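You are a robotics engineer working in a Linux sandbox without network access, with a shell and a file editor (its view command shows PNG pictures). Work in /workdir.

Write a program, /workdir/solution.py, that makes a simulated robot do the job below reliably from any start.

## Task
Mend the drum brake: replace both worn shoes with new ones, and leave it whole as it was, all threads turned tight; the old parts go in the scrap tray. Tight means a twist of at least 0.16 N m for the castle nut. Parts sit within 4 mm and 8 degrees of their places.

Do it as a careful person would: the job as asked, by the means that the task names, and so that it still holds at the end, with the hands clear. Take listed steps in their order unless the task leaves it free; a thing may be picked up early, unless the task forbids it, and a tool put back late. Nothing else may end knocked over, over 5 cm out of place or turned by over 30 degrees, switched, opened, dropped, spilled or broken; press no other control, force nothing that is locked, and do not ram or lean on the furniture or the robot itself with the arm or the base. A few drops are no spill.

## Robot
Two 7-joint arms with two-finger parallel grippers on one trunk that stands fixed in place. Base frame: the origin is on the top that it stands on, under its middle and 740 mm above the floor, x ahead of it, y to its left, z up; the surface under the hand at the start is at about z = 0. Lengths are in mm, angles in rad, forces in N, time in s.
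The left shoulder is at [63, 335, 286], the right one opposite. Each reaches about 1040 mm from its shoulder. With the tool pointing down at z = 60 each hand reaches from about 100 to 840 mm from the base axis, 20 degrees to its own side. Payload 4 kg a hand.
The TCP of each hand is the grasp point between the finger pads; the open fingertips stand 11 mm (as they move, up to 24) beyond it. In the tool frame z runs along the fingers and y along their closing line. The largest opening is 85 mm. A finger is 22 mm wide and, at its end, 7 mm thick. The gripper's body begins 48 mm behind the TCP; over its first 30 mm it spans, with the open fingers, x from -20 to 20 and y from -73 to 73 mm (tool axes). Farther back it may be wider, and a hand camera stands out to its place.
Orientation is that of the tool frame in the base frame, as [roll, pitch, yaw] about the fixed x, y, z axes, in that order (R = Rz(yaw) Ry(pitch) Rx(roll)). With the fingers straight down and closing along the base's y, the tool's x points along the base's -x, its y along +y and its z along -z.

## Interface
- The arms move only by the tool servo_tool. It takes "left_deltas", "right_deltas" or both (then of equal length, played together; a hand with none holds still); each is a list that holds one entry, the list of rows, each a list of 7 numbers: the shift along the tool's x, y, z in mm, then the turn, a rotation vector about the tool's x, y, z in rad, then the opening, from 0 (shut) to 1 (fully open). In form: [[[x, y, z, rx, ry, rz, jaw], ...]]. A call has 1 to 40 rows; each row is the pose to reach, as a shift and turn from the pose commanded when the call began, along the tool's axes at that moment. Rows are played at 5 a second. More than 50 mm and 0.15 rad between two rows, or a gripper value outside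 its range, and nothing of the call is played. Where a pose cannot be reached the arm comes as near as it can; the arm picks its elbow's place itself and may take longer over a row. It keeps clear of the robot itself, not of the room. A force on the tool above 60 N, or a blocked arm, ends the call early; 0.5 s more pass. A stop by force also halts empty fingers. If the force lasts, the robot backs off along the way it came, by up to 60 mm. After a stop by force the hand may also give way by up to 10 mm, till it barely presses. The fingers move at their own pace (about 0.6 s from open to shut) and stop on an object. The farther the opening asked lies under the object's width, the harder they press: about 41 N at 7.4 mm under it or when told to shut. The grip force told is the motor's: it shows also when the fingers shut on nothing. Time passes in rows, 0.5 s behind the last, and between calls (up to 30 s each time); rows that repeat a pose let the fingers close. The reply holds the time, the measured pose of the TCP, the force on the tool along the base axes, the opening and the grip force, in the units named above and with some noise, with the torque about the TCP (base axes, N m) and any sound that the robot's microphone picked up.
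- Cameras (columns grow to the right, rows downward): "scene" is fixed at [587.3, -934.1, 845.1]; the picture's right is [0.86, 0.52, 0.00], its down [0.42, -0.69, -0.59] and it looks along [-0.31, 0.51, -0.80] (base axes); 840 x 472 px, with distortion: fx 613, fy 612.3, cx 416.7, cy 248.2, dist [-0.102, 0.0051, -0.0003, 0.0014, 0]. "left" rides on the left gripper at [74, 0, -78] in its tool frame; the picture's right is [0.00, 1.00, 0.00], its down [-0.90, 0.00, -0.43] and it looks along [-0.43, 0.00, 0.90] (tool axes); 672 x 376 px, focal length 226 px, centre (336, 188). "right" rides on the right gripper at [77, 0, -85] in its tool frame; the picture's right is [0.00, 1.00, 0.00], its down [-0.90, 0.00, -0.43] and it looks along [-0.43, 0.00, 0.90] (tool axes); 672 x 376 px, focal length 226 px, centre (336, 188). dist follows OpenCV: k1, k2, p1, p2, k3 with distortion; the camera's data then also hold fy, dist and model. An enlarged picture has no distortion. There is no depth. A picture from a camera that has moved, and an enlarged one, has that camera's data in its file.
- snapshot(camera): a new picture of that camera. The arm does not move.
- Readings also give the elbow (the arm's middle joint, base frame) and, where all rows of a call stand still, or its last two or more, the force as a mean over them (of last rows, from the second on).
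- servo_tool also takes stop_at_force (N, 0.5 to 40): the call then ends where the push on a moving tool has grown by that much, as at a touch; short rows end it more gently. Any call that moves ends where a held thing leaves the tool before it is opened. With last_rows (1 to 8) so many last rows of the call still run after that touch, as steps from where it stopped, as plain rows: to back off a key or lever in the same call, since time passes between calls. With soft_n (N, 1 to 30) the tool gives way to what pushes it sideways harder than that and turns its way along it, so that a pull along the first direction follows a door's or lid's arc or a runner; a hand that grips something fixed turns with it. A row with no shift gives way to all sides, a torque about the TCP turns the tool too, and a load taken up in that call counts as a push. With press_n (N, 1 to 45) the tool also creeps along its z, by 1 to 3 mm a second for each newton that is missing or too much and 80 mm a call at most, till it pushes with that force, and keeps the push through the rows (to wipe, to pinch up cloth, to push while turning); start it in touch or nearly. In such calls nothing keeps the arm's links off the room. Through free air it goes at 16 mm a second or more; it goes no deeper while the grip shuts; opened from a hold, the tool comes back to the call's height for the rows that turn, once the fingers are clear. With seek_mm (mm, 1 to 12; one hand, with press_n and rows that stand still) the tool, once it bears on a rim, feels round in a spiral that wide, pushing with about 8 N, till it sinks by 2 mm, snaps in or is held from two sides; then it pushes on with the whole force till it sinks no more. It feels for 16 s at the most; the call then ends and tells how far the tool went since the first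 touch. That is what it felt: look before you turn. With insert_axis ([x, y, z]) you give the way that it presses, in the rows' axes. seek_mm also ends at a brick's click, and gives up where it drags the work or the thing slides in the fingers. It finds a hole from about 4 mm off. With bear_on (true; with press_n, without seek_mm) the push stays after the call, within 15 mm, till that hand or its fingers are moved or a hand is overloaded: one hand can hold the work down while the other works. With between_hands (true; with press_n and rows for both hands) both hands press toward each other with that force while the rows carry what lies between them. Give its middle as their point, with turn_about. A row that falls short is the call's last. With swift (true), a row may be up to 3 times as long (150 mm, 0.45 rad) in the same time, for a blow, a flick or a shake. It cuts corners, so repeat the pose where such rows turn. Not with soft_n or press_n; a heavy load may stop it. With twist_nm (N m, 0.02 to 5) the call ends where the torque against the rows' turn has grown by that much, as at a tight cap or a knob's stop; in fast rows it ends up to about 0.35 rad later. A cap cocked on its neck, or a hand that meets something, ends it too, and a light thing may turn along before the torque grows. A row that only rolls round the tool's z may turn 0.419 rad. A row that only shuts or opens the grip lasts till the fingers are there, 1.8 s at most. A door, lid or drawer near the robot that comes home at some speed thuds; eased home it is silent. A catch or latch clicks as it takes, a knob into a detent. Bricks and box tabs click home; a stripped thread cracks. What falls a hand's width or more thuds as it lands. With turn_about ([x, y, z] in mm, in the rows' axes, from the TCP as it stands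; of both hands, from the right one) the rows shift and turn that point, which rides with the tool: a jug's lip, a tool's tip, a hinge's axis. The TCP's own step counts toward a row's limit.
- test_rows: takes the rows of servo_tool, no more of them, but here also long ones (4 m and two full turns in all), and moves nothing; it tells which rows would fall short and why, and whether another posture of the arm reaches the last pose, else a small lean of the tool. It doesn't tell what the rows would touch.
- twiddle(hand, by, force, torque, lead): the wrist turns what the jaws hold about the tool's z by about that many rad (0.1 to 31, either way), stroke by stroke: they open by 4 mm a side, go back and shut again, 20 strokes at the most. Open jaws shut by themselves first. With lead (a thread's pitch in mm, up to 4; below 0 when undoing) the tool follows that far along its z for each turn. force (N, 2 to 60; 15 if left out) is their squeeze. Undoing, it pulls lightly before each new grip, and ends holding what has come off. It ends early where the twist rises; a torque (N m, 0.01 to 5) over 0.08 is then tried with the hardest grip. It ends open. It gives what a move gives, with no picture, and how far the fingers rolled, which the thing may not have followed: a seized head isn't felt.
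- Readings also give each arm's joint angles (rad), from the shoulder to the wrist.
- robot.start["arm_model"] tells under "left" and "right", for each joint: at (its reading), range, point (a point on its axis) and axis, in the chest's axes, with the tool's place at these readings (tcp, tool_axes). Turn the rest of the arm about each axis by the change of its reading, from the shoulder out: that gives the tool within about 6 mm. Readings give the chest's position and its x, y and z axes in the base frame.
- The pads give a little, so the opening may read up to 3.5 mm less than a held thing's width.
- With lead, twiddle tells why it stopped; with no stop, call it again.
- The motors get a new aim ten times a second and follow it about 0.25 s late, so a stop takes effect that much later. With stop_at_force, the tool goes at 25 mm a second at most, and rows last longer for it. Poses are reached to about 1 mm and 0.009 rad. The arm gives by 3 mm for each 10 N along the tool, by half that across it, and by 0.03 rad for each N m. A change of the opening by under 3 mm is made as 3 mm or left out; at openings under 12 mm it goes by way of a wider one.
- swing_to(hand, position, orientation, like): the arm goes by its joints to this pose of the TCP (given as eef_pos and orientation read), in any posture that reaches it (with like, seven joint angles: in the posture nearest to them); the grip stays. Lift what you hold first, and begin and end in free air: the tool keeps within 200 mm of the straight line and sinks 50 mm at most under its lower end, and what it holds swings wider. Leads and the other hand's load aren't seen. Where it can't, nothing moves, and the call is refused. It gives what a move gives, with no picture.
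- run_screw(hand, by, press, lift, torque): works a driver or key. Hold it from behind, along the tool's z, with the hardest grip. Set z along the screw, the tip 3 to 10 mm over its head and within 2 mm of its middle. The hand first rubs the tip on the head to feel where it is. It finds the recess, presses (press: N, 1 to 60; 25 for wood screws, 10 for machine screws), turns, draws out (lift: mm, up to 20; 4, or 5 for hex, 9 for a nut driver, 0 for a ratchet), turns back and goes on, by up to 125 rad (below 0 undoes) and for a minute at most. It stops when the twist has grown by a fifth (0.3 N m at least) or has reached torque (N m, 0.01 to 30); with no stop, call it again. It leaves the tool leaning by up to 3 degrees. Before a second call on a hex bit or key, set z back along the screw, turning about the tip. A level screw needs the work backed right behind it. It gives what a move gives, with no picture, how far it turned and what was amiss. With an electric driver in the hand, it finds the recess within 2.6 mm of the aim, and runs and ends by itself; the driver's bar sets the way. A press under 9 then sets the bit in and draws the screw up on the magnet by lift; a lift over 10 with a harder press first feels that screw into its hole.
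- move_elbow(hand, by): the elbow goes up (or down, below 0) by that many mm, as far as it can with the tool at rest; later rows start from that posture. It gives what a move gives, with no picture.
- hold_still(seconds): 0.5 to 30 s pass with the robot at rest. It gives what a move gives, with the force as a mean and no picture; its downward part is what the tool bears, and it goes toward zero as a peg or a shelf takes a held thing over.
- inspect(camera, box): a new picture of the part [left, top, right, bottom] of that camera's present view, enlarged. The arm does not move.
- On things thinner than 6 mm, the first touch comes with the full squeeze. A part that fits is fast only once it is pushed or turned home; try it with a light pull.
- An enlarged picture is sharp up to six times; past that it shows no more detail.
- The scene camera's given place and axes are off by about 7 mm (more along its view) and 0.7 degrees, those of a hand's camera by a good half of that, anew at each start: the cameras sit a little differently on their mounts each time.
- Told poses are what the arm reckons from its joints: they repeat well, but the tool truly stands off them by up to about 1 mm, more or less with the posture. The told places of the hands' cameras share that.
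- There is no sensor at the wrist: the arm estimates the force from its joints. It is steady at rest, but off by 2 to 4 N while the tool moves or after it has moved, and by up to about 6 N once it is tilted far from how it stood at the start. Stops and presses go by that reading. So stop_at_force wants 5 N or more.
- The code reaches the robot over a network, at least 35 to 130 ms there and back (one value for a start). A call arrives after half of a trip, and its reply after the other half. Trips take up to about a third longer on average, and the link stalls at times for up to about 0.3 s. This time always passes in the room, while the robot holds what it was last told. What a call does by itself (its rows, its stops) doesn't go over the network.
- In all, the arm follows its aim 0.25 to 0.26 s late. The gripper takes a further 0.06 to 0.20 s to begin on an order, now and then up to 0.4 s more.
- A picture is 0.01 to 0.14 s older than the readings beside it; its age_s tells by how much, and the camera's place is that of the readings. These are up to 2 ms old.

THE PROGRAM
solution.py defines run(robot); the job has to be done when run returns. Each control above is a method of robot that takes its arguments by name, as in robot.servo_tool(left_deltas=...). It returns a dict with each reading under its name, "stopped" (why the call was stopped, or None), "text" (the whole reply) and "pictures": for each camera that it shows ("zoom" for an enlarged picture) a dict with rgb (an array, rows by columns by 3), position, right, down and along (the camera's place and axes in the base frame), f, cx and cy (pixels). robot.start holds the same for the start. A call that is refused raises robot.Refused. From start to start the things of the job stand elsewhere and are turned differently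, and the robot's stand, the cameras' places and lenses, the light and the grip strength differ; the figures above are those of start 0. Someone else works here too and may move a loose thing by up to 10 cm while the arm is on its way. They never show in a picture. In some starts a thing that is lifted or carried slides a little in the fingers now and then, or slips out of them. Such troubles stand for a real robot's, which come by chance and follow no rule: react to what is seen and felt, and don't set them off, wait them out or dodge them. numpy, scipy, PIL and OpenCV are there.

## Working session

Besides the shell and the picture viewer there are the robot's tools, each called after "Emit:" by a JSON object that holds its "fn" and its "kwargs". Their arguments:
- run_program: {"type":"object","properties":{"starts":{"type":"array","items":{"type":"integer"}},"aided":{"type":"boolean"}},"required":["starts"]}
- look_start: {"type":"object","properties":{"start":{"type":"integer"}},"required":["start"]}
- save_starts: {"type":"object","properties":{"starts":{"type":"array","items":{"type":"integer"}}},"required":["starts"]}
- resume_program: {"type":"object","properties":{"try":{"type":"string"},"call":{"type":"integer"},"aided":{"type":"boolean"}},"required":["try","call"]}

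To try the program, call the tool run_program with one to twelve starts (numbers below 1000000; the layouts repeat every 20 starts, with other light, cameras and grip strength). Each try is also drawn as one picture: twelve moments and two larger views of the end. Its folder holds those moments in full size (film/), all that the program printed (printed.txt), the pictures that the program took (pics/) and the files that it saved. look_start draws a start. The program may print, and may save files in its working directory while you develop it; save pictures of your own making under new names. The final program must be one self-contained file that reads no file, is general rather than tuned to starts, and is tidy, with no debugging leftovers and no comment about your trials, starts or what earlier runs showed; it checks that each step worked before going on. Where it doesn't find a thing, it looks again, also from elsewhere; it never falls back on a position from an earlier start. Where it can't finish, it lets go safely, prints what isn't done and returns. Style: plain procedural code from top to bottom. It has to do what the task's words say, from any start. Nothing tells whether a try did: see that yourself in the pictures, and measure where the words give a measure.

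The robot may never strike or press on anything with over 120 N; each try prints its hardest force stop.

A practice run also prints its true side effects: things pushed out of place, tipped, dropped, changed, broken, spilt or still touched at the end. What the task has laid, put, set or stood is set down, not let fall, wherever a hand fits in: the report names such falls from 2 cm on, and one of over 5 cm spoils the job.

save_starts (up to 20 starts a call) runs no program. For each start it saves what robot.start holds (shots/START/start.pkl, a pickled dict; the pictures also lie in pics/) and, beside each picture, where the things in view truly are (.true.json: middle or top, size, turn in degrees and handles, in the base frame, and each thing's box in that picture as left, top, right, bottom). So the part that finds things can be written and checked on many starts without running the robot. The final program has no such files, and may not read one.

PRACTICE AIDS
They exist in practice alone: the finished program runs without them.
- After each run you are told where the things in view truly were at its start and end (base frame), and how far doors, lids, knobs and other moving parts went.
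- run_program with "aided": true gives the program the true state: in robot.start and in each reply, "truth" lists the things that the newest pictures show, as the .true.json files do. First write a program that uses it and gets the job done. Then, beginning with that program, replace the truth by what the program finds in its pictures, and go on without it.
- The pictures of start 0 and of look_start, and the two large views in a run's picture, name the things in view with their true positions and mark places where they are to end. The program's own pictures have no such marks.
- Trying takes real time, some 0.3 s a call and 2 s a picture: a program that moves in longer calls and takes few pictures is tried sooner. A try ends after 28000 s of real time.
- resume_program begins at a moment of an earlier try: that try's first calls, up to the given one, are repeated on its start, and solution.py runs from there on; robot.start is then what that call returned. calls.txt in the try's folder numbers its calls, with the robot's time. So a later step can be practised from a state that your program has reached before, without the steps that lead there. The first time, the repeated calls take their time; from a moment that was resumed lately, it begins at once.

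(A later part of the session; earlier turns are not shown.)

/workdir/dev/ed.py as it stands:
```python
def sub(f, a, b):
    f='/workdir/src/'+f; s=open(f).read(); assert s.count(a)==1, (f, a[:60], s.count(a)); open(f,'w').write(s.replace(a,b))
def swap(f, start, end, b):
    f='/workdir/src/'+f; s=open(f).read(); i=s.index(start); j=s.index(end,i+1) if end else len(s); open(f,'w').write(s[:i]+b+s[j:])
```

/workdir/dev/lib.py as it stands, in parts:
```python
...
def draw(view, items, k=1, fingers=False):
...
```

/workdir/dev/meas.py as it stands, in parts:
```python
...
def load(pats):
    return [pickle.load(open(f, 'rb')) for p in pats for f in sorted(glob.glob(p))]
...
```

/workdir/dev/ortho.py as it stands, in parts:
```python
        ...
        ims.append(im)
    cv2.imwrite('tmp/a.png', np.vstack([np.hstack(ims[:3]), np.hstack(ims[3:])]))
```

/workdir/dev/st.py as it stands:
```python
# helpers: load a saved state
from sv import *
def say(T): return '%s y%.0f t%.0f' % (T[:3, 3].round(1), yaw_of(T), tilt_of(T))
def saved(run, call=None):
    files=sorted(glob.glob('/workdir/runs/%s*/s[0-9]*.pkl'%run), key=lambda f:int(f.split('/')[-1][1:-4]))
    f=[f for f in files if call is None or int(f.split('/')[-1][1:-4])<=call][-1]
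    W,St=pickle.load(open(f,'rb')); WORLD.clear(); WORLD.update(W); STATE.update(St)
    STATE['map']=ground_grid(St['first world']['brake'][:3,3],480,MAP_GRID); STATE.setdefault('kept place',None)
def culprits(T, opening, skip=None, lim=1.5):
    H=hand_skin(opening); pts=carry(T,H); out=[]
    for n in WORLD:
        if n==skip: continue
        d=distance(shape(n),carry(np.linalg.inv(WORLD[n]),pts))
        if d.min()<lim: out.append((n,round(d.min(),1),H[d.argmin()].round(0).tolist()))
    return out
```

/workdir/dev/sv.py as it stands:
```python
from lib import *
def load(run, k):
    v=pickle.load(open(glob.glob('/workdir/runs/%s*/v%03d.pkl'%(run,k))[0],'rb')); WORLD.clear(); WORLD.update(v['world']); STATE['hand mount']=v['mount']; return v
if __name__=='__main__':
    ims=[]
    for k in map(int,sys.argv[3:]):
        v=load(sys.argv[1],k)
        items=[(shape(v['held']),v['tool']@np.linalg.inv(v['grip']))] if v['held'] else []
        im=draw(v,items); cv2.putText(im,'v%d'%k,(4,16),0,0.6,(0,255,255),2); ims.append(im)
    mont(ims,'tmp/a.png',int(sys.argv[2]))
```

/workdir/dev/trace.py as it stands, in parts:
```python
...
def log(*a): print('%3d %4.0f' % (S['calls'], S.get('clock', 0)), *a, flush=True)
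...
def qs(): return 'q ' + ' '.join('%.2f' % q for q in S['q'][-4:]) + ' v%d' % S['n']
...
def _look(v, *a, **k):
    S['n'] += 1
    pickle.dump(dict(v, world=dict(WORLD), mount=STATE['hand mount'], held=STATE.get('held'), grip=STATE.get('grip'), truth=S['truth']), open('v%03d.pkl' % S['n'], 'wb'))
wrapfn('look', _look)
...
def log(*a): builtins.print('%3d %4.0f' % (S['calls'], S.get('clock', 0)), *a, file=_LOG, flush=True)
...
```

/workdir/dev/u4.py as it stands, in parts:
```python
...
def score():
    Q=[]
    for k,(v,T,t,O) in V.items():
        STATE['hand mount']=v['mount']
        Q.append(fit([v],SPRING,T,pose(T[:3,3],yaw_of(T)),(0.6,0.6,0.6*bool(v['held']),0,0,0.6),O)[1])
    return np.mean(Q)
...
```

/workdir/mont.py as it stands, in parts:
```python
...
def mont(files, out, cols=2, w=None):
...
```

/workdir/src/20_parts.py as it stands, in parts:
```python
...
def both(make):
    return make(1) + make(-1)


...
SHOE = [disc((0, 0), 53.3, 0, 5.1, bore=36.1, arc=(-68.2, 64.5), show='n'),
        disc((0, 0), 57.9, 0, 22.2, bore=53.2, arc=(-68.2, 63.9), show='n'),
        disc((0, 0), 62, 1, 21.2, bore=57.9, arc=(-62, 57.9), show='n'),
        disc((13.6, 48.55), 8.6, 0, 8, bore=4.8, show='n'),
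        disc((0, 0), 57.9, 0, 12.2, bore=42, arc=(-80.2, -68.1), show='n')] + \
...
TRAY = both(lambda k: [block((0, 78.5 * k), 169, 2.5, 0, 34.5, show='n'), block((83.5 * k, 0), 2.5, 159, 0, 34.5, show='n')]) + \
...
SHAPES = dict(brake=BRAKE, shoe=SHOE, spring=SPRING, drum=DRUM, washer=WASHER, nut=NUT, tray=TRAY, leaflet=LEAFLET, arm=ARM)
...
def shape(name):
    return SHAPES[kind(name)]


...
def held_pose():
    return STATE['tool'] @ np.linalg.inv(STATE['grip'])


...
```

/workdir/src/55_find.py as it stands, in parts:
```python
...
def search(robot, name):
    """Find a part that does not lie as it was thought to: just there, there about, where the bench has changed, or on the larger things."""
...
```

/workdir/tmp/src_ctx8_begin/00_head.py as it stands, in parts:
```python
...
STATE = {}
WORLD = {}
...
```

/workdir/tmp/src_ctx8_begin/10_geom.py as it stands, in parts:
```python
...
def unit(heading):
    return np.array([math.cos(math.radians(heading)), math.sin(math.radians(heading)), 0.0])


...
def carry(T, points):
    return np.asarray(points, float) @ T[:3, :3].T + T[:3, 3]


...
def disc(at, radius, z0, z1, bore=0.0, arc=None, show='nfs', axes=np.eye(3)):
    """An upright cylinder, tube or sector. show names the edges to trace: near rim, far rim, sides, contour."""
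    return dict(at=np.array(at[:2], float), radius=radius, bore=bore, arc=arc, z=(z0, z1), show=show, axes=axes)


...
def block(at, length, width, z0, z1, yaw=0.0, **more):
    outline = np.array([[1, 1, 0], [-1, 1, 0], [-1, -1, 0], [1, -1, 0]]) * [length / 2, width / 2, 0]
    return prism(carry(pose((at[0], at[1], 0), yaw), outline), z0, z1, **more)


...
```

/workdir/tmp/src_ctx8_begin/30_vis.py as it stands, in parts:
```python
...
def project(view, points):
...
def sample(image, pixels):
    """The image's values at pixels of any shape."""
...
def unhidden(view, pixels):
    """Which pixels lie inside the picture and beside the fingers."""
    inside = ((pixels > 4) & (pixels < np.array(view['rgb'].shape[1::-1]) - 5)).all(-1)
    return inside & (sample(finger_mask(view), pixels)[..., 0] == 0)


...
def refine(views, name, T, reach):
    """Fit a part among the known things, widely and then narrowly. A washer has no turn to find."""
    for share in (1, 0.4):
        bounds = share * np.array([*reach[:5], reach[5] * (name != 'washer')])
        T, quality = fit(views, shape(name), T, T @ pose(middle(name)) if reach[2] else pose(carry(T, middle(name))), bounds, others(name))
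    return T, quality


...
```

```bash
cd /workdir
for r in 200 203 204; do echo == $r; awk '/plan second worn shoe/{f=1} f' runs/029_start$r/log.txt | cut -c1-200 | head -16; done; grep -h "glance tray" runs/029_start*/log.txt | cut -c1-150
```

```text
== 200
132  508 plan second worn shoe to [104.6 -82.    4.4] y-45.0 t0.0 G [57. -5. 35.] [-0.06 -0.3  -0.95]  post [370.  42.] [307. -25.] tight 1.7 0.0 1s
135  516   glance second worn shoe True [ 297.1 -395.9   45. ] y-45.1 t0.0 q 0.81 0.81 0.81 0.81 v29 
140  528   take second worn shoe True w 10.1 z 110
143  537   glance tray False [ 160.2 -137.6    0. ] y135.0 t0.0 q 0.49 0.49 0.59 0.51 v30 
152  556     fits [ 159.5 -135.4   -2.7] y135.1 t2.4 0.00 | [ 153.4 -135.    -6.9] y46.6 t11.2 0.00 |
152  556     identify [ 159.6 -137.1    0.5] y134.8 t0.0 q 0.00 v31 2s
152  556   examine tray False 
160  575     fits [ 158.4 -135.6   -5.5] y135.1 t1.5 0.00 | [ 159.4 -143.8    0.6] y45.4 t6.3 0.00 | [ 156.  -147.4   -0.5] y136.6 t16.5 0.00 |
160  575     places [] 3s
160  575   HUNT tray [ 160. -138.   17.] False [ 160.2 -137.6    0. ] y135.0 t0.0 .37 0.37 0.34 0.41 v38 3s 
161  579     !  ['right hand out of reach, approached as far as the arm can: row 1'] [90.7, -137.3, 266.0]
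170  601   changed [[278.0, -586.0], [434.0, -418.0], [96.0, -380.0]]
176  616     !  ['right hand out of reach, approached as far as the arm can: row 1'] [242.3, -653.7, 266.8]
180  625     fits [ 348.5 -482.3   -1.5] y38.1 t3.7 0.00 | [ 349.8 -487.9   -2.5] y27.3 t9.0 0.00 | [ 363.1 -519.2   -1.3] y7.3 t7.1 0.00 |
180  625     places [] 2s
180  625   HUNT tray [ 278. -586.    5.] False [ 160.2 -137.6    0. ] y135.0 t0.0 .24 0.23 0.21 0.23 v46 2s 
== 203
134  520 plan second worn shoe to [104.1 -82.6   4.4] y-44.9 t0.0 G [57. -5. 35.] [-0.06 -0.3  -0.95]  post [369.  42.] [306. -25.] tight 1.7 0.0 1s
137  527   glance second worn shoe True [ 297.1 -395.5   45. ] y-44.9 t0.0 q 0.85 0.85 0.86 0.85 v29 
142  539   take second worn shoe True w 10.5 z 110
145  548   glance tray False [ 159.7 -138.1    0. ] y135.1 t0.0 q 0.48 0.48 0.55 0.67 v30 
154  568     fits [ 159.4 -135.8   -2.7] y134.9 t0.4 0.00 | [ 154.3 -131.9   -6.8] y46.2 t4.6 0.00 |
154  568     identify [ 159.5 -137.7    0.5] y134.9 t0.0 q 0.00 v31 2s
154  568   examine tray False 
162  586     fits [ 150.5 -140.5    1.3] y45.4 t4.4 0.76 | [ 158.9 -135.4   -1.7] y135.0 t2.4 0.00 | [ 150.2 -142.    -5.1] y137.0 t9.8 0.00 |
162  586     places [[152.0, -141.0, 18.0]] 2s
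163  591     !  ['right hand out of reach, approached as far as the arm can: row 1'] [89.8, -137.7, 265.8]
171  608     fits [ 152.8 -145.5    7.8] y44.7 t3.4 0.35 | [ 159.3 -136.1   -3.7] y134.8 t1.6 0.00 |
171  608     identify [ 154.1 -145.5    7.8] y44.9 t0.0 q 0.35 v39 2s
171  608   examine tray False 
171  608   HUNT tray [ 160. -138.   17.] False [ 159.7 -138.1    0. ] y135.1 t0.0 .35 0.35 0.37 0.37 v42 5s 
181  635   changed [[271.0, -534.0], [383.0, -578.0], [109.0, -368.0]]
190  656     fits [ 324.2 -436.1    0.9] y135.0 t7.9 0.00 | [ 280.3 -426.3   -3.4] y136.5 t11.5 0.00 | [ 333.3 -431.6    6.8] y44.9 t3.7 0.00 |
== 204
135  519 plan second worn shoe to [103.5 -83.    4.4] y-44.7 t0.0 G [57. -5. 35.] [-0.06 -0.3  -0.95]  post [369.  42.] [306. -25.] tight 1.7 0.0 1s
138  527   glance second worn shoe True [ 296.5 -395.6   45. ] y-44.7 t0.0 q 0.82 0.82 0.83 0.83 v29 
143  539   take second worn shoe True w 9.9 z 109
147  550   glance tray False [ 159.3 -138.4    0. ] y135.3 t0.0 q 0.55 0.48 0.62 0.62 v30 
156  569     fits [ 152.8 -145.7    9.7] y44.9 t1.6 0.37 | [ 158.7 -137.7   -2.6] y133.8 t0.7 0.00 |
156  569     identify [ 152.6 -145.5    9.7] y44.6 t0.0 q 0.37 v31 2s
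156  569   examine tray False 
164  588     fits [ 158.6 -138.1   -6.8] y135.1 t0.8 0.00 | [ 160.7 -143.5   -0.8] y46.4 t9.4 0.00 | [ 149.  -147.    -1.1] y139.7 t13.3 0.00 |
164  588     places [] 2s
164  588   HUNT tray [ 159. -138.   17.] False [ 159.3 -138.4    0. ] y135.3 t0.0 .38 0.39 0.32 0.34 v38 2s 
165  592     !  ['right hand out of reach, approached as far as the arm can: row 1'] [89.6, -137.4, 266.2]
174  614   changed [[271.0, -540.0], [111.0, -378.0], [435.0, -416.0]]
182  634     !  ['right hand out of reach, approached as far as the arm can: row 1'] [201.7, -510.3, 266.4]
184  638     fits [ 326.6 -600.3    1.8] y132.9 t8.8 0.00 | [ 308.8 -432.2    3.8] y35.1 t14.3 0.00 | [ 364.3 -629.1   -5. ] y47.6 t10.3 0.00 |
184  638     places [] 2s
184  638   HUNT tray [ 271. -540.    5.] False [ 159.3 -138.4    0. ] y135.3 t0.0 .25 0.28 0.29 0.29 v46 2s 
124  494   glance tray True [ 160.2 -137.6    0. ] y135.0 t0.0 q 0.57 0.57 0.75 0.75 v26 
143  537   glance tray False [ 160.2 -137.6    0. ] y135.0 t0.0 q 0.49 0.49 0.59 0.51 v30 
154  587   glance tray True [ 230.1 -208.     0. ] y134.9 t0.0 q 0.66 0.61 0.70 0.72 v36 
200  748   glance tray True [ 229.3 -207.4    0. ] y134.9 t0.0 q 0.50 0.50 0.65 0.65 v50 
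137  568   glance tray False [ 160.6 -138.6    0. ] y134.9 t0.0 q 0.48 0.48 0.59 0.63 v34 
201  726   glance tray True [ 160.  -137.2    0.3] y135.0 t0.0 q 0.57 0.57 0.59 0.63 v54 
126  505   glance tray True [ 159.7 -138.1    0. ] y135.1 t0.0 q 0.73 0.63 0.82 0.82 v26 
145  548   glance tray False [ 159.7 -138.1    0. ] y135.1 t0.0 q 0.48 0.48 0.55 0.67 v30 
127  505   glance tray True [ 159.3 -138.4    0. ] y135.3 t0.0 q 0.60 0.60 0.77 0.77 v26 
147  550   glance tray False [ 159.3 -138.4    0. ] y135.3 t0.0 q 0.55 0.48 0.62 0.62 v30 
140  537   glance tray True [ 159.5 -138.1    0. ] y135.0 t0.0 q 0.60 0.61 0.73 0.72 v30 
159  583   glance tray True [ 158.1 -136.7    0. ] y135.3 t0.0 q 0.63 0.62 0.59 0.60 v34 
130  516   glance tray True [ 123.5 -102.8    0. ] y135.4 t0.0 q 0.55 0.57 0.74 0.74 v28 
149  560   glance tray True [ 122.9 -101.8    0. ] y135.5 t0.0 q 0.60 0.50 0.58 0.63 v32 
125  499   glance tray True [ 230.5 -208.8    0. ] y135.1 t0.0 q 0.63 0.63 0.64 0.71 v26 
145  543   glance tray True [ 229.2 -207.2    0. ] y135.1 t0.0 q 0.59 0.59 0.57 0.58 v30 
127  505   glance tray True [ 194.7 -173.8    0. ] y135.3 t0.0 q 0.63 0.63 0.66 0.73 v26 
146  549   glance tray True [ 195.6 -173.5    0. ] y135.2 t0.0 q 0.63 0.59 0.58 0.64 v30 
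142  541   glance tray True [ 159.6 -138.3    0. ] y135.2 t0.0 q 0.52 0.52 0.72 0.72 v32 
161  584   glance tray True [ 159.6 -137.6    0. ] y135.6 t0.0 q 0.53 0.53 0.52 0.51 v36 
126  498   glance tray True [ 159.3 -138.2    0. ] y135.2 t0.0 q 0.62 0.62 0.71 0.71 v26 
145  542   glance tray False [ 159.3 -138.2    0. ] y135.2 t0.0 q 0.55 0.46 0.57 0.55 v30 
163  653   glance tray True [ 125.7 -102.2    0. ] y135.0 t0.0 q 0.56 0.57 0.68 0.65 v47 
242  835   glance tray True [ 125.1 -102.4    0. ] y135.1 t0.0 q 0.56 0.56 0.74 0.73 v63 
```

```bash
cd /workdir; cat > dev/t1.py <<'EOF'
from st import *
ims=[]
for run,k in (('029_start200',26),('029_start200',30),('029_start203',30),('029_start200',31)):
    v=load(run,k); STATE['held']=v['held']; STATE['grip']=v['grip']; STATE['tool']=v['tool']
    im=draw(v,[(TRAY,WORLD['tray'])]+([(SHOE,held_pose())] if v['held'] else []),1); cv2.putText(im,'%s v%d'%(run,k),(4,16),0,0.6,(0,255,255),2); ims.append(im)
mont(ims,'tmp/a.png',2)
EOF
python3 dev/t1.py
```

```text
(no output)
```

View /workdir/tmp/a.png

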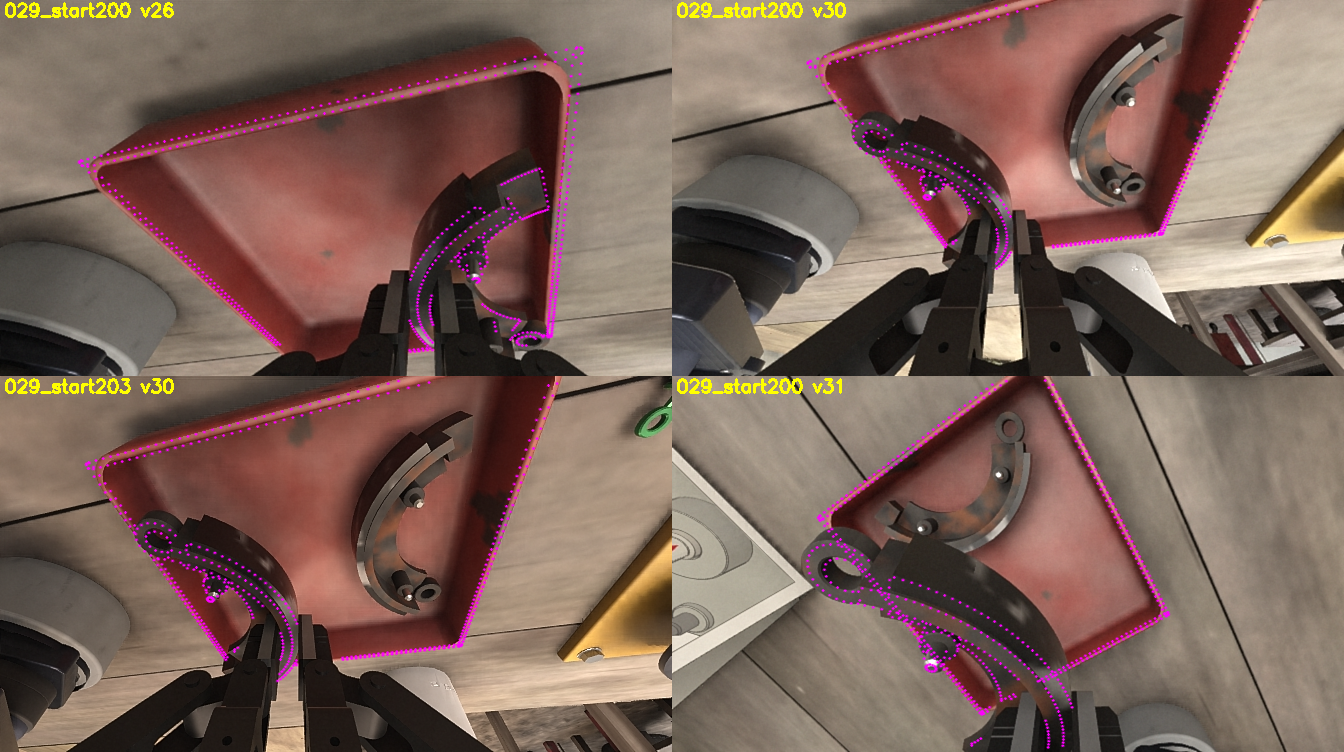

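```bash
cd /workdir; cat > dev/t2.py <<'EOF'
from st import *
def tray(L,W,H,t,R):
    walls=both(lambda k:[block((0,(W-t)/2*k),L-2*R,t,0,H,show='n'),block(((L-t)/2*k,0),t,W-2*R,0,H,show='n')])
    return walls+[disc(((L/2-R)*np.sign(unit(a+45)[0]),(W/2-R)*np.sign(unit(a+45)[1])),R,0,H,bore=R-t,arc=(a,a+90),show='n') for a in range(0,360,90)]+[block((0,0),L-R,W-R,0,4,show='')]
# mean edge profile across each wall in the tray's frame, at several heights
for run,ks in (('029_start200',(31,32,33,34)),('029_start204',(31,32,33,34)),('029_start203',(31,32,33,34))):
    V=[load(run,k) for k in ks]; T=WORLD['tray']
    import scipy.optimize as so
    def lines_for(x):
        pass
    res=[]
    for axis,sign,half,other in ((0,1,84.5,60),(0,-1,84.5,60),(1,1,79.5,65),(1,-1,79.5,65)):
        u=np.arange(-8,6,0.25); s=np.arange(-other,other,2.0); zs=np.arange(28,40,0.5); score=np.zeros((len(zs),len(u)-1))
        for v in V:
            for i,z in enumerate(zs):
                P=np.zeros((len(u),len(s),3)); P[...,axis]=sign*(half+u)[:,None]; P[...,1-axis]=s; P[...,2]=z
                px=project(v,carry(T,P)); ok=unhidden(v,px).all(0)
                if ok.sum()<15: continue
                sh=sample(np.log(v['rgb'].astype(np.float32)+45),px)[:,ok]
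                g=np.linalg.norm(np.median(np.diff(sh,axis=0),axis=1),axis=-1); score[i]+=g/g.max()
        i,j=np.unravel_index(score.argmax(),score.shape); row=score[i]
        pk=[(round(half+u[k]+0.125,1),round(row[k],1)) for k in range(1,len(row)-1) if row[k]>row[k-1] and row[k]>=row[k+1] and row[k]>0.35*row.max()]
        print(run,axis,sign,'z',zs[i],[(float(a),float(b)) for a,b in pk])
v=load('029_start200',26); im=cv2.resize(v['rgb'][20:140,440:620,::-1],None,fx=4,fy=4,interpolation=cv2.INTER_CUBIC); im2=cv2.resize(v['rgb'][110:230,60:240,::-1],None,fx=4,fy=4,interpolation=cv2.INTER_CUBIC)
cv2.imwrite('tmp/a.png',np.hstack([im2,im]))
EOF
python3 dev/t2.py
```

```text
029_start200 0 1 z 34.5 [(83.6, 3.8), (85.6, 3.2)]
029_start200 0 -1 z 36.0 [(81.4, 3.6), (83.1, 1.5)]
029_start200 1 1 z 33.5 [(77.9, 3.1), (80.1, 1.9)]
029_start200 1 -1 z 33.5 [(78.1, 3.3), (80.1, 1.7), (81.4, 1.5)]
029_start204 0 1 z 34.0 [(83.4, 3.7), (85.4, 2.9)]
029_start204 0 -1 z 35.0 [(82.1, 3.5), (84.9, 1.6)]
029_start204 1 1 z 33.0 [(77.9, 3.8), (80.1, 2.3)]
029_start204 1 -1 z 33.5 [(78.1, 3.9), (80.1, 2.8)]
029_start203 0 1 z 33.5 [(83.9, 3.5), (85.9, 2.6), (86.6, 1.7)]
029_start203 0 -1 z 32.0 [(82.6, 3.5)]
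029_start203 1 1 z 34.5 [(77.6, 3.6), (79.9, 2.3)]
029_start203 1 -1 z 35.5 [(77.6, 3.8), (79.9, 2.1)]
```

View /workdir/tmp/a.png

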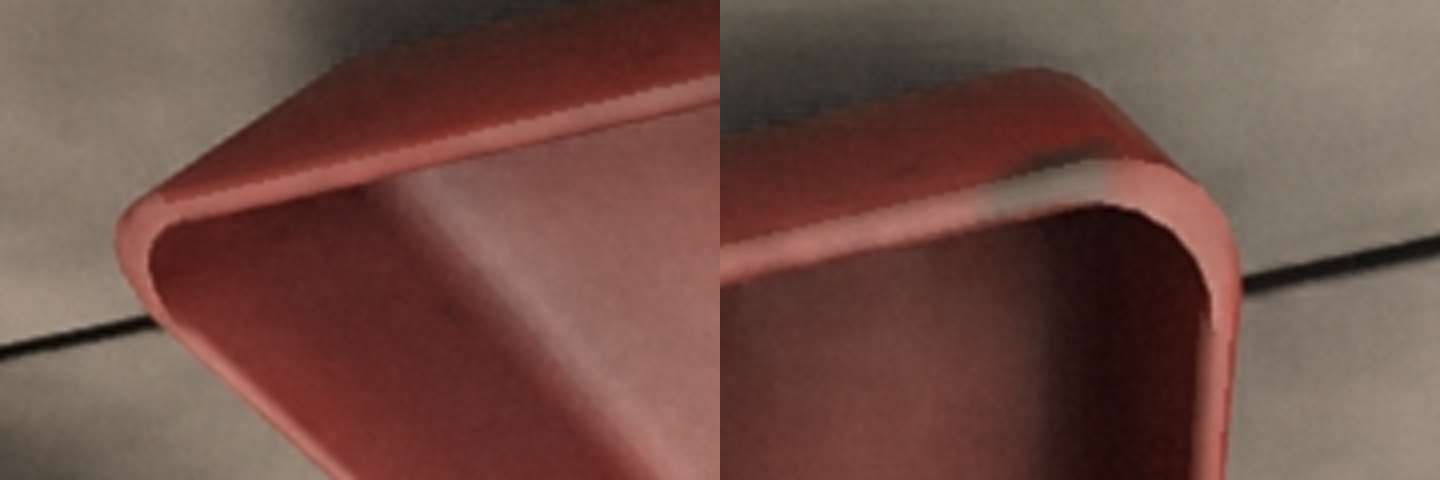

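```bash
cd /workdir; cat > dev/t3.py <<'EOF'
from st import *
import re
def tray(L,W,H,t,R):
    walls=both(lambda k:[block((0,(W-t)/2*k),L-2*R,t,0,H,show='n'),block(((L-t)/2*k,0),t,W-2*R,0,H,show='n')])
    return walls+[disc(((L/2-R)*np.sign(unit(a+45)[0]),(W/2-R)*np.sign(unit(a+45)[1])),R,0,H,bore=R-t,arc=(a,a+90),show='n') for a in range(0,360,90)]+[block((0,0),L-R,W-R,0,4,show='')]
cases=[]
for f in sorted(glob.glob('/workdir/runs/029_*/log.txt')):
    for l in open(f):
        if 'glance tray' in l: cases.append((f.split('/')[-2],int(re.search(r' v(\d+)',l).group(1))))
def score(P,cs):
    SHAPES['tray']=tray(*P) if P else TRAY; qs=[]
    for run,k in cs:
        v=load(run,k); STATE.update(held=v['held'],grip=v['grip'],tool=v['tool'])
        qs.append(refine([v],'tray',WORLD['tray'],(5,5,0,0,0,6))[1])
    return np.array(qs)
if __name__=='__main__':
  print(score(None,cases).round(2))
  for P in ((170,160,34,2.2,10),(170,160,33.5,2.2,10),(170,160,34.5,2.2,10),(170,160,34,2.6,10),(170,160,34,1.8,10),(170.6,160.6,34,2.4,10),(170,160,34,2.2,8),(170,160,34,2.2,12),(170,160,33,2.2,10)):
    q=score(P,cases[::2]); print(P,q.mean().round(3),q.min().round(2),flush=True)
EOF
time python3 dev/t3.py
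```

```text
[0.57 0.49 0.61 0.5  0.48 0.57 0.63 0.48 0.6  0.48 0.61 0.62 0.57 0.5  0.63 0.59 0.63 0.59 0.52 0.53 0.62 0.46 0.57 0.56]
(170, 160, 34, 2.2, 10) 0.619 0.52
(170, 160, 33.5, 2.2, 10) 0.61 0.48
(170, 160, 34.5, 2.2, 10) 0.68 0.63
(170, 160, 34, 2.6, 10) 0.565 0.48
(170, 160, 34, 1.8, 10) 0.623 0.55
(170.6, 160.6, 34, 2.4, 10) 0.636 0.54
(170, 160, 34, 2.2, 8) 0.594 0.54
(170, 160, 34, 2.2, 12) 0.634 0.55
(170, 160, 33, 2.2, 10) 0.611 0.51
real	0m22.512s
user	0m35.553s
sys	0m0.812s
```

```bash
cd /workdir; cat > dev/t4.py <<'EOF'
from t3 import *
P=[170,160,34.5,2.2,11]; steps=[0.4,0.4,0.4,0.3,1.5]; best=score(tuple(P),cases).mean()
for it in range(3):
    for i in range(5):
        for s in (1,-1):
            while True:
                Q=list(P); Q[i]=round(Q[i]+s*steps[i],2); q=score(tuple(Q),cases)
                if q.mean()>best+0.002: P,best=Q,q.mean(); print(P,round(best,3),q.min().round(2),flush=True)
                else: break
print(score(tuple(P),cases).round(2))
EOF
time python3 dev/t4.py
```

```text
[170.4, 160, 34.5, 2.2, 11] 0.71 0.61
[170.4, 159.6, 34.5, 2.2, 11] 0.722 0.62
[170.4, 159.2, 34.5, 2.2, 11] 0.732 0.62
[0.73 0.64 0.67 0.68 0.72 0.62 0.82 0.76 0.75 0.74 0.74 0.72 0.75 0.77 0.76 0.73 0.8  0.74 0.71 0.66 0.75 0.72 0.79 0.81]
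real	2m9.670s
user	3m31.684s
sys	0m4.845s
```

```bash
cd /workdir; for r in 203 204; do echo == $r; tail -7 runs/029_start$r/log.txt | cut -c1-190; done; for r in 201 202 205 206 207 208 209 210 211; do echo == $r; grep -v "glance.*True\|  grip \|plan .* to \|take .* True\|twiddle\|bring -\?[0-3]\.\|fits\|out of reach\|tray\|identify\|calibrate\|survey\|inside\|elbow" runs/029_start$r/log.txt | cut -c1-170; done
```

```text
== 203
223  746     !  ['right hand out of reach, approached as far as the arm can: row 5 (row 5: joint 1 at its end (1 is at the shoulder); short by 15.0 mm and 0.035 rad)'] [452.4, -118.8, 281.6]
223  746   bring inf F [ 0.6  1.2 -0.8]
223  746 replan [ 501.3 -638.     0.4] y-90.0 t0.0
224  747     !  ['right hand out of reach, approached as far as the arm can: row 1'] [452.4, -118.8, 281.5]
227  761     elbow [281.9, -667.2, 406.1] [121. -74. 112.  54.  63. 100.  -3.]
228  761   grip [0.2 0.5 1.1] [-1.5 11.8 -0.6] q 0.21 0.52 0.61 v58 w 10.5 
230  766   bring -0.6 F [1.3 2.1 3.4]
== 204
184  638     places [] 2s
184  638   HUNT tray [ 271. -540.    5.] False [ 159.3 -138.4    0. ] y135.3 t0.0 .25 0.28 0.29 0.29 v46 2s 
187  651     !  ['right hand out of reach, approached as far as the arm can: row 7 (row 7: joint 3, 7 at its end (1 is at the shoulder); short by 6.0 mm and 0.14 rad)'] [154.5, -315.6, 395.5
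190  658 replan [ 206.2 -475.1    0.4] y-150.0 t0.0
191  660     !  ['right hand out of reach, approached as far as the arm can: row 1'] [296.8, -396.6, 400.1]
194  669   grip [ 0.2  0.5 -0. ] [-3.3  0.9 -1. ] q 0.55 0.56 0.79 v47 w 9.9 
196  674   bring -0.3 F [0.1 1.8 2.2]
== 201
 68  366     ! stopped in row 20 (right hand): the held thing left the tool; the commanded pose is now th [] [368.0, -466.6, 166.0]
 69  367   take drum False w 0.0 z 171
 71  370   glance drum False [ 368.1 -466.7  110.7] y99.2 t0.2 q 0.12 0.14 0.19 0.20 v16 
 80  391     places [[367.0, -466.0, 75.0]] 13s
 89  422   examine drum True 
 89  422   HUNT drum [ 368. -467.  138.] True [ 367.5 -466.7   47.1] y99.9 t0.0 .20 0.20 0.91 0.91 v24 27s 
171  624     ! stopped in row 9 (right hand): the held thing left the tool; the commanded pose is now the [] [396.1, -483.8, 175.1]
173  627   glance second worn shoe False [ 359.8 -440.4  139.5] y-45.0 t0.3 q 0.21 0.21 0.23 0.23 v40 
181  645     places [[380.0, -482.0, 64.0], [380.0, -494.0, 55.0], [405.0, -357.0, 27.0]] 46s
189  692   examine second worn shoe True 
189  692   HUNT second worn shoe [ 383. -464.  153.] True [ 362.6 -453.1   55.1] y-61.2 t8.5 .22 0.23 0.42 0.41 v48 85s 
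== 202
105  462     ! stopped in row 9 (right hand): the held thing left the tool; the commanded pose is now the [] [333.0, -381.1, 114.1]
106  465   take second spring False w 0.0 z 150
108  468   glance second spring False [ 318.5 -374.9  127.3] y-45.0 t14.9 q 0.15 0.15 0.17 0.19 v23 
116  487     places [[311.0, -384.0, 52.0], [312.0, -380.0, 64.0]] 16s
124  520   examine second spring True 
124  520   HUNT second spring [ 319. -375.  127.] True [ 310.4 -384.    51.8] y-42.5 t2.0 .25 0.24 0.57 0.57 v31 23s 
124  520 plan second spring NONE 864 0s
124  520 plan second spring NONE 864 0s
124  520 plan second spring NONE 864 0s
124  520 plan second spring NONE 0 0s
124  520   in the way of second spring ['first worn shoe']
154  608     places [[153.0, -145.0, 27.0]] 2s
162  628 replan [ 215.  -193.2    4.7] y135.1 t0.0
173  656 plan second spring NONE 864 0s
== 205
 76  387   bring 15.3 F [-0.4 -1.7 -1.4]
 76  387 replan [ 464.8 -695.7   -0.1] y90.0 t0.0
 81  396   bring 19.2 F [ 0.3 -0.4 -2.7]
 81  396 replan [ 416.8 -731.7   -0.1] y60.0 t0.0
111  468   glance second spring False [ 317.7 -373.6   66. ] y-45.5 t0.0 q 0.57 0.57 0.80 0.79 v24 
115  477   glance second spring False [ 316.4 -374.1   66. ] y-44.1 t0.0 q 0.58 0.58 0.78 0.78 v26 
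== 206
377 1061   glance second new shoe False [ 261.  -360.2   45. ] y-44.8 t0.0 q 0.43 0.41 0.66 0.66 v80 
385 1080   examine second new shoe True 
== 207
== 208
== 209
== 210
154  561 replan [103.8 -82.5   4.8] y-45.0 t0.0
== 211
 89  417     ! stopped in row 10 (right hand): the held thing left the tool; the commanded pose is now th [] [285.5, -333.0, 150.8]
 89  417   bring inf F [-0.7  0.6  0.2]
 91  420   glance first spring False [ 275.7 -323.8  128. ] y155.5 t10.7 q 0.06 0.05 0.06 0.07 v20 
100  440     places [[272.0, -346.0, 52.0], [282.0, -340.0, 75.0]] 17s
108  473   examine first spring True 
108  473   HUNT first spring [ 276. -324.  128.] True [ 272.2 -345.7   51.4] y-46.9 t0.4 .53 0.59 0.62 0.63 v28 24s 
108  473 plan first spring NONE 864 0s
108  473 plan first spring NONE 864 0s
108  473 plan first spring NONE 864 0s
108  473 plan first spring NONE 0 0s
108  473   in the way of first spring ['second spring', 'first worn shoe']
110  492   glance second spring False [ 283.3 -339.4   66. ] y-45.0 t0.0 q 0.50 0.49 0.55 0.56 v29 
118  508   examine second spring True 
128  546     ! stopped in row 20 (right hand): the held thing left the tool; the commanded pose is now th [] [310.7, -161.1, 68.9]
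128  546   bring inf F [ 0.6 -0.3  0. ]
130  549   glance second spring False [ 297.9 -168.5   45.7] y-149.9 t0.0 q 0.11 0.14 0.15 0.14 v35 
139  568     places [[299.0, -179.0, 6.0], [298.0, -184.0, 19.0]] 12s
147  596   examine second spring True 
147  596   HUNT second spring [ 298. -168.   46.] True [ 298.6 -180.     6.1] y33.1 t90.2 .19 0.20 0.29 0.29 v43 19s 
150  609 plan first spring NONE 864 0s
150  609 plan first spring NONE 864 0s
150  609 plan first spring NONE 864 0s
150  609 plan first spring NONE 0 0s
150  609   in the way of first spring ['second worn shoe']
174  673 plan first spring NONE 864 0s
182  692   take first spring False w 16.0 z 133
184  695 plan first spring NONE 864 0s
201  738 plan second spring NONE 864 0s
217  777 plan second spring NONE 864 0s
335 1038     ! stopped in row 13 (right hand): the held thing left the tool; the commanded pose is now th [] [468.4, -421.5, 94.8]
336 1039   take drum False w 0.0 z 100
338 1042   glance drum False [ 466.6 -421.2   39.4] y90.0 t0.2 q 0.14 0.16 0.17 0.21 v84 
347 1062     places [[466.0, -427.0, 28.0]] 12s
356 1091   examine drum True 
356 1091   HUNT drum [ 467. -421.   67.] True [ 465.5 -427.4    0.1] y91.3 t0.0 .09 0.09 0.82 0.82 v92 24s 
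```

```bash
cd /workdir; sed -n '/plan drum/,/inside/p' runs/029_start205/log.txt | head -16 | cut -c1-200; echo; sed -n '/take second worn/,$p' runs/029_start204/log.txt | grep -v "fits\|places" | cut -c1-330 | tail -12; echo;  sed -n '/take second worn/,$p' runs/029_start203/log.txt | grep "!\|elbow\|HUNT" | cut -c1-250 | tail -12; sed -n '/take first spring False/,$p' runs/029_start211/log.txt | head -32 | cut -c1-210
```

```text
 62  351 plan drum to [ 512.8 -647.7   -0.1] y90.0 t0.0 G [-0. -0. 61.] [ 0.  0. -1.]  post [279.  -5.] [559.   5.] tight 0.1 0.0 0s
 64  357   glance drum True [ 296.7 -395.8   47. ] y99.1 t0.0 q 0.86 0.86 0.87 0.87 v15 
 70  372   take drum True w 39.6 z 172
 73  382   grip [-0.4  0.   0.8] [-0.1  0.4  0. ] q 0.58 0.77 0.79 v16 w 39.6 
 76  387   bring 15.3 F [-0.4 -1.7 -1.4]
 76  387 replan [ 464.8 -695.7   -0.1] y90.0 t0.0
 78  391   grip [-1.3 -0.1  0.9] [  0.2 -12.8   0.6] q 0.27 0.48 0.67 v17 w 39.6 
 81  396   bring 19.2 F [ 0.3 -0.4 -2.7]
 81  396 replan [ 416.8 -731.7   -0.1] y60.0 t0.0
 83  400   grip [-1.1 -0.1 -2.3] [  0.6 -23.6   1.1] q 0.26 0.40 0.49 v18 w 39.6 
 84  401     elbow [287.0, -620.0, 489.0] [-51.  61.   0.  49.  -5.  93. -10.]
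 85  405   bring 1.2 F [ 0.6 -1.1 -2.7]
 89  412   glance drum True [ 415.9 -731.    -0.1] y60.0 t0.0 q 0.72 0.72 0.81 0.82 v19 
 92  419 inside q 0.79 0.67 0.84 0.64 v20 [0.1, 0.1, 0.1] [0.8, -0.1, 0.1] [-0.4, -0.0, 0.1] [-0.8, 0.2, -0.5]
245  780 plan drum to [ 296.8 -395.7   47. ] y99.1 t0.0 G [-0. -0. 61.] [ 0.  0. -1.]  post [543.   3.] [279.  10.] tight 0.1 0.0 0s
248  787   glance drum True [ 416.  -730.7   -0.1] y59.5 t0.0 q 0.66 0.64 0.82 0.81 v54 

156  569     identify [ 152.6 -145.5    9.7] y44.6 t0.0 q 0.37 v31 2s
156  569   examine tray False 
164  588   HUNT tray [ 159. -138.   17.] False [ 159.3 -138.4    0. ] y135.3 t0.0 .38 0.39 0.32 0.34 v38 2s 
165  592     !  ['right hand out of reach, approached as far as the arm can: row 1'] [89.6, -137.4, 266.2]
174  614   changed [[271.0, -540.0], [111.0, -378.0], [435.0, -416.0]]
182  634     !  ['right hand out of reach, approached as far as the arm can: row 1'] [201.7, -510.3, 266.4]
184  638   HUNT tray [ 271. -540.    5.] False [ 159.3 -138.4    0. ] y135.3 t0.0 .25 0.28 0.29 0.29 v46 2s 
187  651     !  ['right hand out of reach, approached as far as the arm can: row 7 (row 7: joint 3, 7 at its end (1 is at the shoulder); short by 6.0 mm and 0.14 rad)'] [154.5, -315.6, 395.5]
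190  658 replan [ 206.2 -475.1    0.4] y-150.0 t0.0
191  660     !  ['right hand out of reach, approached as far as the arm can: row 1'] [296.8, -396.6, 400.1]
194  669   grip [ 0.2  0.5 -0. ] [-3.3  0.9 -1. ] q 0.55 0.56 0.79 v47 w 9.9 
196  674   bring -0.3 F [0.1 1.8 2.2]

201  683   HUNT tray [ 383. -578.    5.] False [ 159.7 -138.1    0. ] y135.1 t0.0 .26 0.23 0.28 0.30 v54 2s 
205  695     !  ['right hand out of reach, approached as far as the arm can: row 1'] [182.2, -388.8, 387.2]
208  705     !  ['right hand out of reach, approached as far as the arm can: row 20 (row 20: joint 3 at its end (1 is at the shoulder); short by 10.0 mm and 0.105 rad)', 'the right upper arm leant on something, up to [37.2, -375.2, 417.8]
209  709     !  ['the right upper arm leant on something, up to 21 N'] [305.8, -387.4, 405.9]
209  709     elbow [171.0, -112.0, 629.1] [ 67.  35. 136.  98. -27. 106.  53.]
210  712     !  ['right hand out of reach, approached as far as the arm can: row 1'] [305.8, -387.9, 405.6]
218  730     elbow [233.9, -655.9, 487.0] [115. -62. 148.  65.  20.  76. -36.]
221  743     !  ['right hand out of reach, approached as far as the arm can: row 11 (row 11: joint 1, 6 at its end (1 is at the shoulder); short by 13.0 mm and 0.035 rad)'] [455.7, -121.3, 271.5]
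222  744     !  ['right hand out of reach, approached as far as the arm can: row 2 (row 2: joint 1, 6 at its end (1 is at the shoulder); short by 8.0 mm and 0.0 rad)'] [454.9, -123.8, 292.9]
223  746     !  ['right hand out of reach, approached as far as the arm can: row 5 (row 5: joint 1 at its end (1 is at the shoulder); short by 15.0 mm and 0.035 rad)'] [452.4, -118.8, 281.6]
224  747     !  ['right hand out of reach, approached as far as the arm can: row 1'] [452.4, -118.8, 281.5]
227  761     elbow [281.9, -667.2, 406.1] [121. -74. 112.  54.  63. 100.  -3.]
182  692   take first spring False w 16.0 z 133
184  695   glance first spring True [ 271.7 -343.2   51.4] y-39.0 t0.4 q 0.88 0.88 0.87 0.86 v52 
184  695 plan first spring NONE 864 0s
184  695 plan first spring to [ 526.4 -553.     5.8] y-30.0 t0.0 G [32. -0. 21.] [-0.12  0.   -0.99] mk post [289. -27.] [588.  -4.] tight 4.2 4.4 3s
186  700   glance first spring True [ 271.7 -343.5   51.4] y-39.1 t0.4 q 0.81 0.81 0.84 0.81 v53 
192  717   take first spring True w 11.6 z 158
195  726   grip [ 0.4  0.1 -0. ] [ 0.  -0.   0.3] q 0.46 0.74 0.75 0.74 v54 w 11.6 
197  731   bring 0.3 F [-2.1  1.   6. ]
201  738   glance first spring True [ 526.3 -553.3    5.8] y-30.2 t0.0 q 0.84 0.84 0.84 0.84 v55 
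201  738 plan second spring NONE 864 0s
201  738 plan second spring to [ 298.4 -169.     6. ] y0.0 t45.0 G [ 0. 11.  7.] [-0. -1. -0.] mk post [285.  93.] [454.  32.] tight 0.6 3.9 2s
204  748   glance second spring True [ 298.1 -179.3    6.1] y33.2 t90.2 q 0.63 0.64 0.63 0.63 v56 
209  761   take second spring True w 77.2 z 57
211  764   grip [ 0. -0.  0.] [0. 0. 0.] q 0.08 0.18 0.19 0.26 v57 w 77.2 
213  770   bring -0.8 F [-1.1  1.1  7.4]
217  777   glance second spring True [ 299.3 -167.8    6. ] y-4.6 t45.0 q 0.68 0.68 0.68 0.68 v58 
217  777 plan second spring NONE 864 0s
217  777 plan second spring to [ 298.4 -169.     5.8] y0.0 t0.0 G [ 0.  3. 13.] [-0.   -0.71 -0.71] mk post [288.  52.] [454.  32.] tight 0.6 4.2 3s
219  783   glance second spring True [ 299.3 -167.8    6. ] y-4.6 t45.0 q 0.66 0.66 0.65 0.65 v59 
224  796   take second spring True w 77.5 z 56
226  799   grip [0.3 0.3 1. ] [-2.   1.1 -1.9] q 0.06 0.43 0.52 0.59 v60 w 77.5 
228  804   bring 1.1 F [-0.7  2.1  2.5]
232  811   glance second spring True [ 298.7 -170.8    5.8] y2.5 t0.0 q 0.69 0.69 0.69 0.69 v61 
232  811 plan first worn shoe to [ 181.2 -157.8    4.4] y135.0 t0.0 G [ 54. -19.  35.] [ 0.06  0.3  -0.95]  post [282.  18.] [331. -24.] tight 1.7 0.0 0s
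234  817   glance first worn shoe True [ 262.7 -359.5   45. ] y136.4 t0.0 q 0.80 0.80 0.83 0.83 v62 
239  829   take first worn shoe True w 9.9 z 109
242  835   glance tray True [ 125.1 -102.4    0. ] y135.1 t0.0 q 0.56 0.56 0.74 0.73 v63 
244  838   grip [ 0.1 -0.6  0.2] [1.6 0.1 1.6] q 0.67 0.66 0.82 v64 w 9.9 
246  843   bring -0.6 F [0.8 0.8 2.1]
250  850   glance first worn shoe True [ 181.6 -157.2    4.4] y135.0 t0.0 q 0.83 0.83 0.85 0.85 v65 
250  850 plan first new shoe to [ 262.4 -361.3   45. ] y135.1 t0.0 G [ 54. -19.  35.] [ 0.06  0.3  -0.95]  post [259. 139.] [282.  18.] tight 1.7 1.7 0s
253  856   glance first new shoe True [ 416.5 -235.4    0. ] y-101.1 t0.0 q 0.90 0.90 0.92 0.92 v66 
```

```bash
cd /workdir; cat > dev/mv.py <<'EOF'
# top view mosaic of the first wide views with the bench map's outline
from st import *
def top(run):
    saved(run,30); P=STATE['map']; acc=0; cnt=0; W=dict(WORLD)
    for k in (1,2,3,4):
        v=load(run,k); v['tool']=v['tool']; STATE['hand mount']=pickle.load(open(sorted(glob.glob('/workdir/runs/%s*/s[0-9]*.pkl'%run))[0],'rb'))[1]['hand mount']
        px=project(v,P); s=unhidden(v,px)[...,None]; acc=acc+s*sample(v['rgb'].astype(np.float32),px); cnt=cnt+s
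    im=np.ascontiguousarray((acc/np.maximum(cnt,1))[...,::-1].astype(np.uint8))
    cs,_=cv2.findContours((STATE['inland']>0).astype(np.uint8),cv2.RETR_LIST,cv2.CHAIN_APPROX_NONE); cv2.drawContours(im,cs,-1,(255,0,255),1)
    return im,P
if __name__=='__main__':
    ims=[]
    for run in sys.argv[1:]:
        im,P=top(run)
        for l in open(glob.glob('/workdir/runs/%s*/log.txt'%run)[0]):
            if 'plan drum to' in l or 'replan' in l:
                c=np.array(l.split('[')[1].split(']')[0].split(),float); cv2.circle(im,tuple(((c[:2]-P[0,0,:2])/2).astype(int)),34,(0,255,255),1)
        im=np.ascontiguousarray(im[::-1]); cv2.putText(im,run,(4,16),0,0.6,(0,255,255),2); ims.append(im)
    mont(ims,'tmp/a.png',3)
EOF
python3 dev/mv.py 029_start205 029_start200 029_start204; python3 - <<'EOF'
import sys; sys.path.insert(0,'/workdir/dev')
from st import *
a=cv2.imread('tmp/a.png'); ims=[cv2.resize(load('029_start205',k)['rgb'][...,::-1],(a.shape[1]//2,int(a.shape[1]//2*376/672))) for k in (16,19)]
b=np.hstack(ims); cv2.imwrite('tmp/a.png',np.vstack([a[:,:b.shape[1]],b]))
EOF
```

```text
(no output)
```

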